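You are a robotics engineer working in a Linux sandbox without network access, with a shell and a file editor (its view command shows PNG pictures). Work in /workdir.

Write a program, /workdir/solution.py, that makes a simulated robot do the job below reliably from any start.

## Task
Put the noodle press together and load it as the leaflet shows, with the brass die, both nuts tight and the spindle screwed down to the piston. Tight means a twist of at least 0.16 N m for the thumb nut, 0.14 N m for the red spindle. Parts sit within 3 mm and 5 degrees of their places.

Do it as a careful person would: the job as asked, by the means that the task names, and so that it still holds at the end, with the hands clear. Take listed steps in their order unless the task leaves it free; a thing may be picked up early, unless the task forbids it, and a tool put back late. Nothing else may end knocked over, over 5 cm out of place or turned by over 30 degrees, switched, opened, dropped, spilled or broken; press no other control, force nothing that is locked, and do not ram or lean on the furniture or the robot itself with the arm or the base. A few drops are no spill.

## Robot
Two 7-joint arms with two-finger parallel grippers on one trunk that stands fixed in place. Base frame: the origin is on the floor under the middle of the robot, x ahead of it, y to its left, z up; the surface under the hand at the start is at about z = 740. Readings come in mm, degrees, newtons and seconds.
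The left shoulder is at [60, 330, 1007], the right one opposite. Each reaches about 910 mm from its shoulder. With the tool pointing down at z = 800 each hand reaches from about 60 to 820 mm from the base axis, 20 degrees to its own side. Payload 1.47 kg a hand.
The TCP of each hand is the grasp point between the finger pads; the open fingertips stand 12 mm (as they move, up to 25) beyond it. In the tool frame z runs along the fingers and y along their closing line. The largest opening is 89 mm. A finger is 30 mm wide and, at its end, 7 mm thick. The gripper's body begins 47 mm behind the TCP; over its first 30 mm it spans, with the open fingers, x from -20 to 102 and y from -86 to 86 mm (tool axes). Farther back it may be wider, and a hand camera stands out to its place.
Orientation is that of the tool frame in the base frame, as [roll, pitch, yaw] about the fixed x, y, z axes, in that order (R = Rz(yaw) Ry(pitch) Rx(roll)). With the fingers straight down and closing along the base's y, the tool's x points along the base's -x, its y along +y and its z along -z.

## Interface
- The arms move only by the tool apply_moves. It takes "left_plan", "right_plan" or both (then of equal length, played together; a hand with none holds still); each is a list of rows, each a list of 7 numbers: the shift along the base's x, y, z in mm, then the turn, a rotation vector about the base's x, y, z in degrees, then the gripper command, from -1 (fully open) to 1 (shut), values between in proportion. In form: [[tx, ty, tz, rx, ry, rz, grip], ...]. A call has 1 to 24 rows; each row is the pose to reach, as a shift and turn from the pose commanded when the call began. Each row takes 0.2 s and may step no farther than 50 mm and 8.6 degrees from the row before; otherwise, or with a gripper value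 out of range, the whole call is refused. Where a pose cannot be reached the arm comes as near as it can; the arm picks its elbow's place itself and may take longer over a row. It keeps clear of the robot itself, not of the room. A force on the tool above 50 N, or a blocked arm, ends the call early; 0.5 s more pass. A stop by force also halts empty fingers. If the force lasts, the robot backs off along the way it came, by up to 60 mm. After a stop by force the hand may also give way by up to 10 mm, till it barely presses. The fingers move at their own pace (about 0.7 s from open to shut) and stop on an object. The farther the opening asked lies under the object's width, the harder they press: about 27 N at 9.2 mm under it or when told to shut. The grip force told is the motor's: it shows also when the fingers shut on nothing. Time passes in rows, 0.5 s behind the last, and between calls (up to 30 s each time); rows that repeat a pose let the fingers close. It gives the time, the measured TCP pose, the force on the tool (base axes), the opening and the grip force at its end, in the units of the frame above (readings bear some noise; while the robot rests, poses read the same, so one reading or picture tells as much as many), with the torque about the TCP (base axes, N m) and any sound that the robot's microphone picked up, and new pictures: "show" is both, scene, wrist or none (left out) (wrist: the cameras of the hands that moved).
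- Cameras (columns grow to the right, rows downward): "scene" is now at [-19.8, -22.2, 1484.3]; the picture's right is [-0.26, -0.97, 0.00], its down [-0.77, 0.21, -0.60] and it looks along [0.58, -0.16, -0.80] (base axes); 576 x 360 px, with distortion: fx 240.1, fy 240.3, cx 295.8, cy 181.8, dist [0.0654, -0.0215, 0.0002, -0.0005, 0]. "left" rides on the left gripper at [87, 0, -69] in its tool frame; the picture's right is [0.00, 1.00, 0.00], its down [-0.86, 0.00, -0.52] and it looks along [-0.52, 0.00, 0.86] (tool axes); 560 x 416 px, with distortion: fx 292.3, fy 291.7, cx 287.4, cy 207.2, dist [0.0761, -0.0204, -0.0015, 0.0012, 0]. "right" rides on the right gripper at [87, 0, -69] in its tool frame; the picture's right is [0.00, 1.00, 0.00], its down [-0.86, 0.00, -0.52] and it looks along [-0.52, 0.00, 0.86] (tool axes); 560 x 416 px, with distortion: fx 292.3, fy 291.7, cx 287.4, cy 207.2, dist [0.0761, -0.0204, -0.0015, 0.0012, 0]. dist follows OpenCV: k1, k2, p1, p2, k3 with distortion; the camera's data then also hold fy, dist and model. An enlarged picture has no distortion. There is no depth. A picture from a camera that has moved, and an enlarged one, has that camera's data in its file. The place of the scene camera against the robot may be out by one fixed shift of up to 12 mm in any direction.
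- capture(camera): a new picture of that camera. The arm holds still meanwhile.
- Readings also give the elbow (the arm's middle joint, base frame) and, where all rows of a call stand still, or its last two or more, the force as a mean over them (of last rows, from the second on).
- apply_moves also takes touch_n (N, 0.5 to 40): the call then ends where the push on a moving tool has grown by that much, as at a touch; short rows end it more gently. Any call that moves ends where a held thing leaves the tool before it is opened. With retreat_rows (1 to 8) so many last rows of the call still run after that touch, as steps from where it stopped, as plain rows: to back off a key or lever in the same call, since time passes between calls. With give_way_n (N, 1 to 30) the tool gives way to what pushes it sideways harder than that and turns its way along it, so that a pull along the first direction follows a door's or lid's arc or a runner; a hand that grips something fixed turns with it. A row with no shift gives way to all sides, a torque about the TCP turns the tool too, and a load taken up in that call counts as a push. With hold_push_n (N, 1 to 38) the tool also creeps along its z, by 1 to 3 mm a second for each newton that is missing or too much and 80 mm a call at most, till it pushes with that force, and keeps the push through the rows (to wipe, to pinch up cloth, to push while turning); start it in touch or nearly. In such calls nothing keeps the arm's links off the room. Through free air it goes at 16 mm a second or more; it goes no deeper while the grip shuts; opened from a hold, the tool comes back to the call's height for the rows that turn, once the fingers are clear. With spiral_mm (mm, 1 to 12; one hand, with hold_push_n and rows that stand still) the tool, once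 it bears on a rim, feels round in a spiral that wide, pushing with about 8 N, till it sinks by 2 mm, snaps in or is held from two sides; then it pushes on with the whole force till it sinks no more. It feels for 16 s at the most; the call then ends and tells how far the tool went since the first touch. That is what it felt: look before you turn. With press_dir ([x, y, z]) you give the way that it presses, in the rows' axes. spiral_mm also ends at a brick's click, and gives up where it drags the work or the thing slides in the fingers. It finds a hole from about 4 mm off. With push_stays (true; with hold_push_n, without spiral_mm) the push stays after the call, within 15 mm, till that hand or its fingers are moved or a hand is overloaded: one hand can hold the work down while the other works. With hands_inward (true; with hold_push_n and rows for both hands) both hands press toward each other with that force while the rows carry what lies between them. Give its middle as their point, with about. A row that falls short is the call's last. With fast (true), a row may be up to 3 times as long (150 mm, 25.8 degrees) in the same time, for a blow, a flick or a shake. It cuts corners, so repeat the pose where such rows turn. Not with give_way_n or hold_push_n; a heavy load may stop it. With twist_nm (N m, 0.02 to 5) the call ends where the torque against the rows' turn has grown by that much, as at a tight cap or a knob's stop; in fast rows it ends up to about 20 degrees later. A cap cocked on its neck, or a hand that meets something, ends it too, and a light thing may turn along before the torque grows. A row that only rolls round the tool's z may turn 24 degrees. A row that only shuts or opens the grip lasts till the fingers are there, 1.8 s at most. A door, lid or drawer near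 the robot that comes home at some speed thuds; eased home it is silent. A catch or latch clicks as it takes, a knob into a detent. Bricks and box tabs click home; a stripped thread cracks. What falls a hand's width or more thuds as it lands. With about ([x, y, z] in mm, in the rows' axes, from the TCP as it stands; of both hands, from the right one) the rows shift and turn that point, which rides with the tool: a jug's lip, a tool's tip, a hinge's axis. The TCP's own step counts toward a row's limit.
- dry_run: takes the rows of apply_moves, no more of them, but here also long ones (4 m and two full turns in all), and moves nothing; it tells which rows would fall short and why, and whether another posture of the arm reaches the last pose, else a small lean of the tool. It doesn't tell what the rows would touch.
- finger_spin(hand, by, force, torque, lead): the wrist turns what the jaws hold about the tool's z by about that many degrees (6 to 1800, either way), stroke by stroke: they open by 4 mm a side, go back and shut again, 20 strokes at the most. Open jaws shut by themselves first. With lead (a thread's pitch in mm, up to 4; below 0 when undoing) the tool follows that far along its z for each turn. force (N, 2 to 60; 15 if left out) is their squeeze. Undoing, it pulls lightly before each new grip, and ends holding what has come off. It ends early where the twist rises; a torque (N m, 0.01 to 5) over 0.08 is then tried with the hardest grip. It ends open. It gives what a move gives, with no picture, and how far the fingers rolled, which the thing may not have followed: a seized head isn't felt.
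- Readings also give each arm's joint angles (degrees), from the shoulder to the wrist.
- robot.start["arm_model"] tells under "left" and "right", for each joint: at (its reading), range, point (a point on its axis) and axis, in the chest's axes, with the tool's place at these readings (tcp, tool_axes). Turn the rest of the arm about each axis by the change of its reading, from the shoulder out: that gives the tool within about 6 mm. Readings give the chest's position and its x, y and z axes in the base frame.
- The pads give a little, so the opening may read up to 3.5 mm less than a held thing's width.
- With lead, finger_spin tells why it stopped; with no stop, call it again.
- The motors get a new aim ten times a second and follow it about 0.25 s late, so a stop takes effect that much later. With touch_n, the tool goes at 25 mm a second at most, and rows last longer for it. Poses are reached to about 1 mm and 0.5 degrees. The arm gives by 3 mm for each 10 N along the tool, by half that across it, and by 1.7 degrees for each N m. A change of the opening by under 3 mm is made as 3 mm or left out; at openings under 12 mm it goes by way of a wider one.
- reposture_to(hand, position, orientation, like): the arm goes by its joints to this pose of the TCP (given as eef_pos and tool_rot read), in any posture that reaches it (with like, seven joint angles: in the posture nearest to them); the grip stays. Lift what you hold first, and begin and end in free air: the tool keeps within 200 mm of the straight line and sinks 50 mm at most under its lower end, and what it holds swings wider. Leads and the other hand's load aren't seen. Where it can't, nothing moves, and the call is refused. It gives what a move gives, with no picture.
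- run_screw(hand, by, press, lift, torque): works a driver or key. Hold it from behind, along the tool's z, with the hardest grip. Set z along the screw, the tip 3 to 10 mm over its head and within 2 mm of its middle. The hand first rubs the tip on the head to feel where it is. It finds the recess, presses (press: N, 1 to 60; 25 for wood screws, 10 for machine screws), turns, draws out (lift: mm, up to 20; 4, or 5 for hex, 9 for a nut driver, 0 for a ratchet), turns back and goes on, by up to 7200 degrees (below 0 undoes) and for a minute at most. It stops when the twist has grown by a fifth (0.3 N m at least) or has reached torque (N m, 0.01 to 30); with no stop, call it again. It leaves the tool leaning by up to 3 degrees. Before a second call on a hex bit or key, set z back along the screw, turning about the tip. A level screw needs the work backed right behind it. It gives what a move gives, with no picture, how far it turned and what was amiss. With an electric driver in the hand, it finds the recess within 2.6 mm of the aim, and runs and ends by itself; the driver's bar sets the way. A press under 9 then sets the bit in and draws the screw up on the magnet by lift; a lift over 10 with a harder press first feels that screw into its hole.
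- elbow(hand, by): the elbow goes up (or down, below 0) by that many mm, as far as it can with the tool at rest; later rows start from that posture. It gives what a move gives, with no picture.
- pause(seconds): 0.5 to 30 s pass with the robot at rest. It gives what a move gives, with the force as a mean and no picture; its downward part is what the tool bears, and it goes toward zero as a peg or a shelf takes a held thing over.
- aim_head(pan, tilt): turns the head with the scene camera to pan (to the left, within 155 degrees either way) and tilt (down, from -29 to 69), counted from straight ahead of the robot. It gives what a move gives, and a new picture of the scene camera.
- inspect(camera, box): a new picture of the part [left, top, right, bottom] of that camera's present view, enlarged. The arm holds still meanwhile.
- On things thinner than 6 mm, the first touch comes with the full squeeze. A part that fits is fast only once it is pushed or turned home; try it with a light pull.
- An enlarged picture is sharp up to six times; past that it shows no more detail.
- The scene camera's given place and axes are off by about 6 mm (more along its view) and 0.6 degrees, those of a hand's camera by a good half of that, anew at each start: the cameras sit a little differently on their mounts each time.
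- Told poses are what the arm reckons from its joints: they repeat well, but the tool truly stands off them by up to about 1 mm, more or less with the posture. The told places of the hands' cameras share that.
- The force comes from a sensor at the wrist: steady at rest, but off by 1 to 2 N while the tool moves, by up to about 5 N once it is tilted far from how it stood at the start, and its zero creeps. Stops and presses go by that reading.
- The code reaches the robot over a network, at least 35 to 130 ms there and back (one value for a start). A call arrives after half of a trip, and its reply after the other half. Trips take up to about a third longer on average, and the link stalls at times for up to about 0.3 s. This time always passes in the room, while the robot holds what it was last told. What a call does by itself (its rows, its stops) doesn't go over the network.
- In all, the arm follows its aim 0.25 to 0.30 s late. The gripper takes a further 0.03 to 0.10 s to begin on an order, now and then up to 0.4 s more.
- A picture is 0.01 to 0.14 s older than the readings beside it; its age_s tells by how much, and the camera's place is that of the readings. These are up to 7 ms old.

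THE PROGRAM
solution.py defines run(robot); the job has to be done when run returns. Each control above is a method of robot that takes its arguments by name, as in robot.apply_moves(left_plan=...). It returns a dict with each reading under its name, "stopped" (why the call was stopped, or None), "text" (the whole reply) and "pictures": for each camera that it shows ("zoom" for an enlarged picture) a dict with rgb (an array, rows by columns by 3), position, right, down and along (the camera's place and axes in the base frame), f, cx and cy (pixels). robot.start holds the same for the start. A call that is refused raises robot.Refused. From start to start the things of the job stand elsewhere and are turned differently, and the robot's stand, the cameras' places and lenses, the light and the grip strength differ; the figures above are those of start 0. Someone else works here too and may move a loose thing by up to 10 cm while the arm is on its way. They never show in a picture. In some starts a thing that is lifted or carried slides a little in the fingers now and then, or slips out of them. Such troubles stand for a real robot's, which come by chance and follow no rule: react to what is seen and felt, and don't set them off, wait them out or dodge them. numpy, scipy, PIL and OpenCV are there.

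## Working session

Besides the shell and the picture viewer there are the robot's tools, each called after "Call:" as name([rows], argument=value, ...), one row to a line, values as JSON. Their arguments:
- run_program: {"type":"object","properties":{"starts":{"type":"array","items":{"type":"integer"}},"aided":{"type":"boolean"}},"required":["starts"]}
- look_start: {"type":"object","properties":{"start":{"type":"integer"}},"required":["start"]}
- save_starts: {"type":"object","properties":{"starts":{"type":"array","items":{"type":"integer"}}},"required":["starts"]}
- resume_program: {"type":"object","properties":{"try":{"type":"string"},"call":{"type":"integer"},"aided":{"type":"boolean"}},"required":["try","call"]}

Start 0 reads:
t: 0.0
left_eef_pos: [388.2, 51.2, 1063.4]
left_tool_rot: [180.0, 0.0, -179.9]
left_ft_force: [0.0, 0.0, 0.0]
left_torque: [0.0, 0.0, 0.0]
left_grip_width: 88.8
left_gripper_force: 0.0
left_joint angles: [35.7, -9.5, 4.3, 111.3, 0.7, 78.2, -140.3]
left_elbow: [59.9, 324.9, 1305.0]
right_eef_pos: [442.0, -406.1, 1065.1]
right_tool_rot: [-180.0, 0.0, 180.0]
right_ft_force: [0.0, 0.0, 0.0]
right_torque: [0.0, 0.0, 0.0]
right_grip_width: 88.8
right_gripper_force: 0.1
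right_joint angles: [-63.8, -25.2, 42.3, 118.0, 16.9, 81.6, 153.1]
right_elbow: [52.0, -234.0, 1289.1]
chest position: [-0.0, 0.1, 1007.0]
chest axes: [[1.0, 0.0003, 0.0], [-0.0003, 1.0, 0.0], [0.0, 0.0, 1.0]]
head pan, tilt: [-15.1, 52.8]
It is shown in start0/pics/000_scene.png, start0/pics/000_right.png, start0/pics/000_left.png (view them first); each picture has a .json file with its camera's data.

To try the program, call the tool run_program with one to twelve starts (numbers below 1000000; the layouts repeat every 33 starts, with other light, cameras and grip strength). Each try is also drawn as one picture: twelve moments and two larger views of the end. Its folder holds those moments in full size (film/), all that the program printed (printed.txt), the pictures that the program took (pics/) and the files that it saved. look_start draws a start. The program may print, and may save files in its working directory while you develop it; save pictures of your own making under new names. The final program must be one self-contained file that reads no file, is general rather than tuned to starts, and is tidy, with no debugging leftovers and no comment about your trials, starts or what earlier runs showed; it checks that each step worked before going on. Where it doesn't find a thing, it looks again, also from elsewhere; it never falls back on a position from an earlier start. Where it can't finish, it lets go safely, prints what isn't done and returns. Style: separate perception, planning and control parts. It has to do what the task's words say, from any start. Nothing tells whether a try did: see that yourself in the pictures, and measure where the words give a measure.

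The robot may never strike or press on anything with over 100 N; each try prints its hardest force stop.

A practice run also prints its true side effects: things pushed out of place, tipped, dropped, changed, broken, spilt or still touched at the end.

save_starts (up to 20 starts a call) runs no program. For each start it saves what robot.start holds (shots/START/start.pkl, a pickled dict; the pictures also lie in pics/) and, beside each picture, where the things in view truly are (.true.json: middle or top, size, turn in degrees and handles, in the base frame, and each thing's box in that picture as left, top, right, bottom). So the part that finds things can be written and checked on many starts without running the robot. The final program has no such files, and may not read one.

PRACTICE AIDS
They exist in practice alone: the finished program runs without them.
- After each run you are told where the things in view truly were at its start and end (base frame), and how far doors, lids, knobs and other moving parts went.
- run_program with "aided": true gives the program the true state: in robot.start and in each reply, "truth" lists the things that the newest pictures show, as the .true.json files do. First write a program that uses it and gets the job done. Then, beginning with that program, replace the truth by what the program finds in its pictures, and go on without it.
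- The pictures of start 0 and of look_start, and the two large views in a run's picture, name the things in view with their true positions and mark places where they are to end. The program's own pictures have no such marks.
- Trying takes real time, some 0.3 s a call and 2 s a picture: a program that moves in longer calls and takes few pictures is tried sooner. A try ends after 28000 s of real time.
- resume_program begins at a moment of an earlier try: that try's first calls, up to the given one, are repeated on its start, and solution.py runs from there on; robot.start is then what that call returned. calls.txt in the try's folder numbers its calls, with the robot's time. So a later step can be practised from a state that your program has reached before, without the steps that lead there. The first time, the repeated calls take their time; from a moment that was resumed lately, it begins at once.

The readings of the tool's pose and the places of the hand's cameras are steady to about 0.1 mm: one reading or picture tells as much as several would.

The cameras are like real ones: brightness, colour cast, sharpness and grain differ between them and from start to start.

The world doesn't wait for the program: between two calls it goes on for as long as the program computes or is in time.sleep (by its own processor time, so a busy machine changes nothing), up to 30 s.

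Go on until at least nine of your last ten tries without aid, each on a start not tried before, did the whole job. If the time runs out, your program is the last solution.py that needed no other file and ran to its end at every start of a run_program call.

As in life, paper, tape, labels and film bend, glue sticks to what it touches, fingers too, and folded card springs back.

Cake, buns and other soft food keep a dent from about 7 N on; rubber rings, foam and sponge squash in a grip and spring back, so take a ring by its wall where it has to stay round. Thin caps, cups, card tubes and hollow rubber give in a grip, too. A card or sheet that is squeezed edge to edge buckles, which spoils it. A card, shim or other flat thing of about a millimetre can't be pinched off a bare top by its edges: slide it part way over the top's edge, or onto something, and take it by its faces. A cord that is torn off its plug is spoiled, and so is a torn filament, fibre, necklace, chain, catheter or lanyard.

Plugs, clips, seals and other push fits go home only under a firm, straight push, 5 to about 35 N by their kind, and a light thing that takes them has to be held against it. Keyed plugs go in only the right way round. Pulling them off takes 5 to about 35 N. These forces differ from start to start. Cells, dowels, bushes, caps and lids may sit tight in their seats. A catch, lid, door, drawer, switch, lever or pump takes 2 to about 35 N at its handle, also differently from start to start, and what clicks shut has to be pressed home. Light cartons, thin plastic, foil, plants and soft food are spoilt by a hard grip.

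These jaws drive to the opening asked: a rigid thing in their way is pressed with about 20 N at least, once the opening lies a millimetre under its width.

```bash
cd /workdir; ls -laR . | head -60; cat start0/pics/*.json; nproc; free -g; python3 -c "import cv2, scipy, numpy; print(cv2.__version__, scipy.__version__, numpy.__version__)"; pip list 2>/dev/null
```

```text
.:
total 16
drwxr-xr-x  4 agent agent 4096 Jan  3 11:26 .
drwxr-xr-x 22 root  root  4096 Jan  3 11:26 ..
drwxr-xr-x  2 agent agent 4096 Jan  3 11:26 pics
drwxr-xr-x  3 agent agent 4096 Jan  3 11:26 start0

./pics:
total 8
drwxr-xr-x 2 agent agent 4096 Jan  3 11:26 .
drwxr-xr-x 4 agent agent 4096 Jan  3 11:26 ..

./start0:
total 12
drwxr-xr-x 3 agent agent 4096 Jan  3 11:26 .
drwxr-xr-x 4 agent agent 4096 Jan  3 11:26 ..
drwxr-xr-x 2 agent agent 4096 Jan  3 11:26 pics

./start0/pics:
total 808
drwxr-xr-x 2 agent agent   4096 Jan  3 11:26 .
drwxr-xr-x 3 agent agent   4096 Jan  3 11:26 ..
-rw-r--r-- 1 agent agent    272 Jan  1  1970 000_left.json
-rw-r--r-- 1 agent agent 275467 Jan  1  1970 000_left.png
-rw-r--r-- 1 agent agent    274 Jan  1  1970 000_right.json
-rw-r--r-- 1 agent agent 257898 Jan  1  1970 000_right.png
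-rw-r--r-- 1 agent agent    275 Jan  1  1970 000_scene.json
-rw-r--r-- 1 agent agent 269786 Jan  1  1970 000_scene.png
{"position": [302.3, 50.3, 1133.1], "right": [-0.0008, 1.0, -0.0022], "down": [0.8555, 0.0018, 0.5179], "along": [0.5179, -0.0015, -0.8555], "f": 292.3, "cx": 287.4, "cy": 207.2, "fy": 291.7, "dist": [0.0761, -0.0204, -0.0015, 0.0012, 0], "model": "radial", "age_s": 0.03}{"position": [355.1, -405.5, 1133.8], "right": [0.0001, 1.0, -0.0019], "down": [0.8555, 0.0009, 0.5179], "along": [0.5179, -0.0017, -0.8555], "f": 292.3, "cx": 287.4, "cy": 207.2, "fy": 291.7, "dist": [0.0761, -0.0204, -0.0015, 0.0012, 0], "model": "radial", "age_s": 0.046}{"position": [-19.8, -22.2, 1484.3], "right": [-0.2594, -0.9658, 0.0], "down": [-0.7689, 0.2065, -0.605], "along": [0.5843, -0.1569, -0.7962], "f": 240.1, "cx": 295.8, "cy": 181.8, "fy": 240.3, "dist": [0.0654, -0.0215, 0.0002, -0.0005, 0], "model": "radial", "age_s": 0.027}2
               total        used        free      shared  buff/cache   available
Mem:               3           0           3           0           0           3
Swap:              0           0           0
4.12.0 1.16.1 2.3.5
```

View /workdir/start0/pics/000_scene.png

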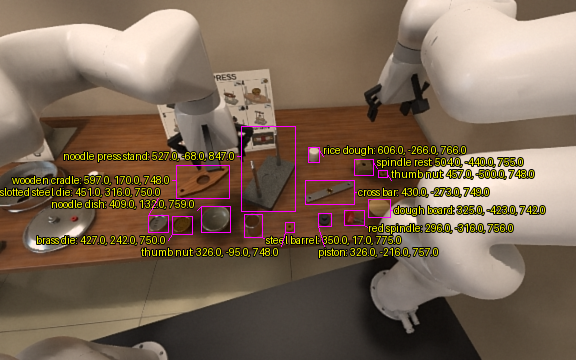

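View /workdir/start0/pics/000_right.png

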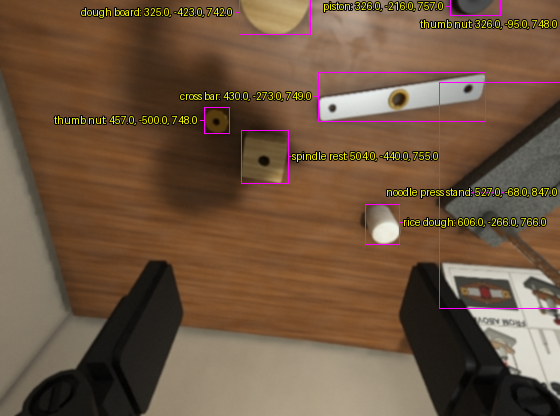

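View /workdir/start0/pics/000_left.png

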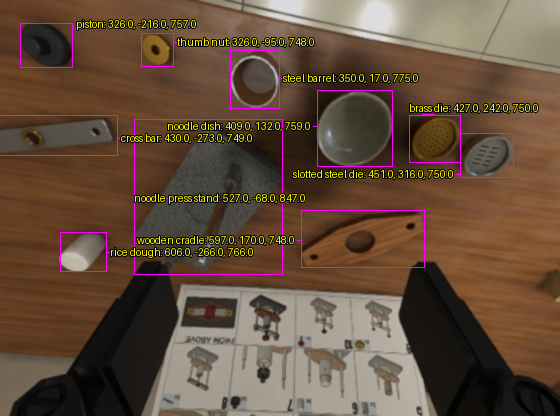

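Call:
save_starts(starts=[0,1,2,3,4,5,6,7,8,9,10,11,12,13,14,15,16,17,18,19])

```text
shots/0: start.pkl, pics/000_scene.true.json, pics/000_right.true.json, pics/000_left.true.json
shots/1: start.pkl, pics/000_scene.true.json, pics/000_right.true.json, pics/000_left.true.json
shots/2: start.pkl, pics/000_scene.true.json, pics/000_right.true.json, pics/000_left.true.json
shots/3: start.pkl, pics/000_scene.true.json, pics/000_right.true.json, pics/000_left.true.json
shots/4: start.pkl, pics/000_scene.true.json, pics/000_right.true.json, pics/000_left.true.json
shots/5: start.pkl, pics/000_scene.true.json, pics/000_right.true.json, pics/000_left.true.json
shots/6: start.pkl, pics/000_scene.true.json, pics/000_right.true.json, pics/000_left.true.json
shots/7: start.pkl, pics/000_scene.true.json, pics/000_right.true.json, pics/000_left.true.json
shots/8: start.pkl, pics/000_scene.true.json, pics/000_right.true.json, pics/000_left.true.json
shots/9: start.pkl, pics/000_scene.true.json, pics/000_right.true.json, pics/000_left.true.json
shots/10: start.pkl, pics/000_scene.true.json, pics/000_right.true.json, pics/000_left.true.json
shots/11: start.pkl, pics/000_scene.true.json, pics/000_right.true.json, pics/000_left.true.json
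shots/12: start.pkl, pics/000_scene.true.json, pics/000_right.true.json, pics/000_left.true.json
shots/13: start.pkl, pics/000_scene.true.json, pics/000_right.true.json, pics/000_left.true.json
shots/14: start.pkl, pics/000_scene.true.json, pics/000_right.true.json, pics/000_left.true.json
shots/15: start.pkl, pics/000_scene.true.json, pics/000_right.true.json, pics/000_left.true.json
shots/16: start.pkl, pics/000_scene.true.json, pics/000_right.true.json, pics/000_left.true.json
shots/17: start.pkl, pics/000_scene.true.json, pics/000_right.true.json, pics/000_left.true.json
shots/18: start.pkl, pics/000_scene.true.json, pics/000_right.true.json, pics/000_left.true.json
shots/19: start.pkl, pics/000_scene.true.json, pics/000_right.true.json, pics/000_left.true.json
```

Call:
look_start(start=1)

```text
t: 0.0
left_eef_pos: [456.0, 79.3, 1005.8]
left_tool_rot: [-180.0, 0.0, -180.0]
left_ft_force: [0.0, 0.0, 0.0]
left_torque: [0.0, 0.0, 0.0]
left_grip_width: 88.9
left_gripper_force: 0.0
left_joint angles: [28.2, -1.4, 4.2, 112.1, 0.1, 69.3, -147.7]
left_elbow: [97.9, 305.1, 1301.0]
right_eef_pos: [397.5, -237.5, 1100.4]
right_tool_rot: [-180.0, 0.0, -180.0]
right_ft_force: [0.0, 0.0, 0.0]
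right_torque: [0.0, 0.0, 0.0]
right_grip_width: 88.9
right_gripper_force: 0.2
right_joint angles: [87.3, -44.2, -46.1, 116.6, -30.3, 96.4, -133.1]
right_elbow: [90.0, -510.0, 1242.1]
chest position: [0.0, -0.0, 1007.1]
chest axes: [[1.0, 0.0005, 0.0], [-0.0005, 1.0, 0.0], [0.0, 0.0, 1.0]]
head pan, tilt: [-5.1, 47.9]
pictures: runs/002_start1/pics/000_scene.png, runs/002_start1/pics/000_right.png, runs/002_start1/pics/000_left.png
```

```bash
cd /workdir; cat shots/0/pics/000_scene.true.json; echo; ls shots/0/pics; python3 -c "
import pickle
d=pickle.load(open('shots/0/start.pkl','rb'))
for k,v in d.items():
    if k=='pictures':
        for c,p in v.items(): print(c,{kk:(vv if kk!='rgb' else vv.shape) for kk,vv in p.items()})
    else: print(k,':',v)
"
```

```text
{"time_s": 0.0, "things": [{"name": "noodle press stand", "centre": [527.0, -68.0, 847.0], "size": [220.0, 120.0, 215.0], "yaw": -38.0, "tilt": 0, "foot_top_z": [740.0, 955.0], "box": [241, 126, 295, 211]}, {"name": "noodle dish", "centre": [409.0, 132.0, 759.0], "size": [91.0, 91.0, 38.0], "yaw": -108.0, "tilt": 0, "foot_top_z": [740.0, 778.0], "box": [201, 206, 230, 232]}, {"name": "wooden cradle", "centre": [597.0, 170.0, 748.0], "size": [196.0, 76.0, 16.0], "yaw": 113.0, "tilt": 0, "foot_top_z": [740.0, 756.0], "box": [176, 165, 229, 198]}, {"name": "brass die", "centre": [427.0, 242.0, 750.0], "size": [57.0, 57.0, 20.0], "yaw": -3.0, "tilt": 0, "foot_top_z": [740.0, 760.0], "box": [172, 216, 192, 234]}, {"name": "steel barrel", "centre": [350.0, 17.0, 775.0], "size": [48.0, 48.0, 70.0], "yaw": -12.0, "tilt": 0, "foot_top_z": [740.0, 810.0], "box": [244, 214, 262, 237]}, {"name": "rice dough", "centre": [606.0, -266.0, 766.0], "size": [39.0, 39.0, 53.0], "yaw": 71.0, "tilt": 0, "foot_top_z": [740.0, 793.0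], "box": [308, 147, 319, 162]}, {"name": "piston", "centre": [326.0, -216.0, 757.0], "size": [42.0, 42.0, 34.0], "yaw": -176.0, "tilt": 0, "foot_top_z": [740.0, 774.0], "box": [318, 213, 331, 226]}, {"name": "cross bar", "centre": [430.0, -273.0, 749.0], "size": [192.0, 28.0, 17.0], "yaw": -83.0, "tilt": 0, "foot_top_z": [740.0, 757.0], "box": [305, 180, 354, 204]}, {"name": "thumb nut", "centre": [457.0, -500.0, 748.0], "size": [30.0, 30.0, 17.0], "yaw": -42.0, "tilt": 0, "foot_top_z": [740.0, 757.0], "box": [378, 170, 387, 177]}, {"name": "thumb nut", "centre": [326.0, -95.0, 748.0], "size": [30.0, 30.0, 17.0], "yaw": -90.0, "tilt": 0, "foot_top_z": [740.0, 757.0], "box": [285, 222, 294, 232]}, {"name": "red spindle", "centre": [296.0, -316.0, 756.0], "size": [47.0, 47.0, 65.0], "yaw": 177.0, "tilt": 71, "foot_top_z": [714.0, 798.0], "box": [344, 210, 364, 225]}, {"name": "spindle rest", "centre": [504.0, -440.0, 755.0], "size": [56.0, 56.0, 30.0], "yaw": -100.0, "tilt": 0, "foot_top_z": [740.0, 770.0], "box": [354, 159, 373, 175]}, {"name": "dough board", "centre": [325.0, -423.0, 742.0], "size": [76.0, 76.0, 5.0], "yaw": -100.0, "tilt": 0, "foot_top_z": [740.0, 745.0], "box": [368, 199, 390, 217]}, {"name": "slotted steel die", "centre": [451.0, 316.0, 750.0], "size": [57.0, 57.0, 20.0], "yaw": -100.0, "tilt": 0, "foot_top_z": [740.0, 760.0], "box": [148, 215, 168, 232]}]}
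000_left.json
000_left.png
000_left.true.json
000_right.json
000_right.png
000_right.true.json
000_scene.json
000_scene.png
000_scene.true.json
stopped : None
text : t: 0.0
left_eef_pos: [388.2, 51.2, 1063.4]
left_tool_rot: [180.0, 0.0, -179.9]
left_ft_force: [0.0, 0.0, 0.0]
left_torque: [0.0, 0.0, 0.0]
left_grip_width: 88.8
left_gripper_force: 0.0
left_joint angles: [35.7, -9.5, 4.3, 111.3, 0.7, 78.2, -140.3]
left_elbow: [59.9, 324.9, 1305.0]
right_eef_pos: [442.0, -406.1, 1065.1]
right_tool_rot: [-180.0, 0.0, 180.0]
right_ft_force: [0.0, 0.0, 0.0]
right_torque: [0.0, 0.0, 0.0]
right_grip_width: 88.8
right_gripper_force: 0.1
right_joint angles: [-63.8, -25.2, 42.3, 118.0, 16.9, 81.6, 153.1]
right_elbow: [52.0, -234.0, 1289.1]
chest position: [-0.0, 0.1, 1007.0]
chest axes: [[1.0, 0.0003, 0.0], [-0.0003, 1.0, 0.0], [0.0, 0.0, 1.0]]
head pan, tilt: [-15.1, 52.8]
t : 0.0
left_eef_pos : [388.2, 51.2, 1063.4]
left_tool_rot : [180.0, 0.0, -179.9]
left_ft_force : [0.0, 0.0, 0.0]
left_torque : [0.0, 0.0, 0.0]
left_grip_width : 88.8
left_gripper_force : 0.0
left_joint angles : [35.7, -9.5, 4.3, 111.3, 0.7, 78.2, -140.3]
left_elbow : [59.9, 324.9, 1305.0]
right_eef_pos : [442.0, -406.1, 1065.1]
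right_tool_rot : [-180.0, 0.0, 180.0]
right_ft_force : [0.0, 0.0, 0.0]
right_torque : [0.0, 0.0, 0.0]
right_grip_width : 88.8
right_gripper_force : 0.1
right_joint angles : [-63.8, -25.2, 42.3, 118.0, 16.9, 81.6, 153.1]
right_elbow : [52.0, -234.0, 1289.1]
chest position : [-0.0, 0.1, 1007.0]
chest axes : [[1.0, 0.0003, 0.0], [-0.0003, 1.0, 0.0], [0.0, 0.0, 1.0]]
head pan, tilt : [-15.1, 52.8]
scene {'position': array([ -19.8,  -22.2, 1484.3]), 'right': array([-0.2594, -0.9658,  0.    ]), 'down': array([-0.7689,  0.2065, -0.605 ]), 'along': array([ 0.5843, -0.1569, -0.7962]), 'f': 240.1, 'cx': 295.8, 'cy': 181.8, 'fy': 240.3, 'dist': array([ 0.0654, -0.0215,  0.0002, -0.0005,  0.    ]), 'model': 'radial', 'age_s': 0.027, 'rgb': (360, 576, 3)}
right {'position': array([ 355.1, -405.5, 1133.8]), 'right': array([ 1.0e-04,  1.0e+00, -1.9e-03]), 'down': array([0.8555, 0.0009, 0.5179]), 'along': array([ 0.5179, -0.0017, -0.8555]), 'f': 292.3, 'cx': 287.4, 'cy': 207.2, 'fy': 291.7, 'dist': array([ 0.0761, -0.0204, -0.0015,  0.0012,  0.    ]), 'model': 'radial', 'age_s': 0.046, 'rgb': (416, 560, 3)}
left {'position': array([ 302.3,   50.3, 1133.1]), 'right': array([-8.0e-04,  1.0e+00, -2.2e-03]), 'down': array([0.8555, 0.0018, 0.5179]), 'along': array([ 0.5179, -0.0015, -0.8555]), 'f': 292.3, 'cx': 287.4, 'cy': 207.2, 'fy': 291.7, 'dist': array([ 0.0761, -0.0204, -0.0015,  0.0012,  0.    ]), 'model': 'radial', 'age_s': 0.03, 'rgb': (416, 560, 3)}
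arm_model : {'left': {'at': [35.66, -9.51, 4.26, 111.3, 0.73, 78.17, -140.25], 'range': [[-175.0, 175.0], [-116.0, 118.0], [-175.0, 175.0], [-3.0, 181.0], [-175.0, 175.0], [-95.0, 178.0], [-175.0, 175.0]], 'point': [[60.0, 330.0, 0.0], [60.0, 330.0, 0.0], [20.7, 358.2, 289.0], [60.3, 325.0, 297.6], [329.8, 99.9, 303.4], [329.8, 99.9, 303.4], [388.3, 51.3, 206.4]], 'axis': [[0.0, 0.0, -1.0], [0.583, 0.8125, 0.0], [0.1343, -0.0964, -0.9862], [0.6409, 0.7675, 0.0123], [-0.7529, 0.6254, 0.2047], [0.6389, 0.7693, -0.0002], [-0.0001, 0.0003, 1.0]], 'slides': [False, False, False, False, False, False, False], 'tcp': [388.3, 51.2, 56.6], 'tool_axes': [[-1.0, -0.0007, -0.0001], [-0.0007, 1.0, -0.0003], [0.0001, -0.0003, -1.0]]}, 'right': {'at': [-63.83, -25.22, 42.31, 117.98, 16.87, 81.58, 153.13], 'range': [[-175.0, 175.0], [-116.0, 118.0], [-175.0, 175.0], [-3.0, 181.0], [-175.0, 175.0], [-95.0, 178.0], [-175.0, 175.0]], 'point': [[60.0, -330.0, 0.0], [60.0, -330.0, 0.0], [5.0, -218.0, 265.1], [52.2, -233.9, 281.6], [374.2, -372.0, 304.9], [374.2, -372.0, 304.9], [442.0, -406.4, 207.9]], 'axis': [[0.0, 0.0, 1.0], [0.8975, 0.441, 0.0], [-0.1879, 0.3824, 0.9047], [0.3951, 0.8727, -0.2868], [0.8823, -0.4475, -0.1462], [0.4524, 0.8918, 0.0003], [0.0003, 0.0002, -1.0]], 'slides': [False, False, False, False, False, False, False], 'tcp': [442.0, -406.4, 58.1], 'tool_axes': [[-1.0, 0.0004, -0.0003], [0.0004, 1.0, 0.0002], [0.0003, 0.0002, -1.0]]}}
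```

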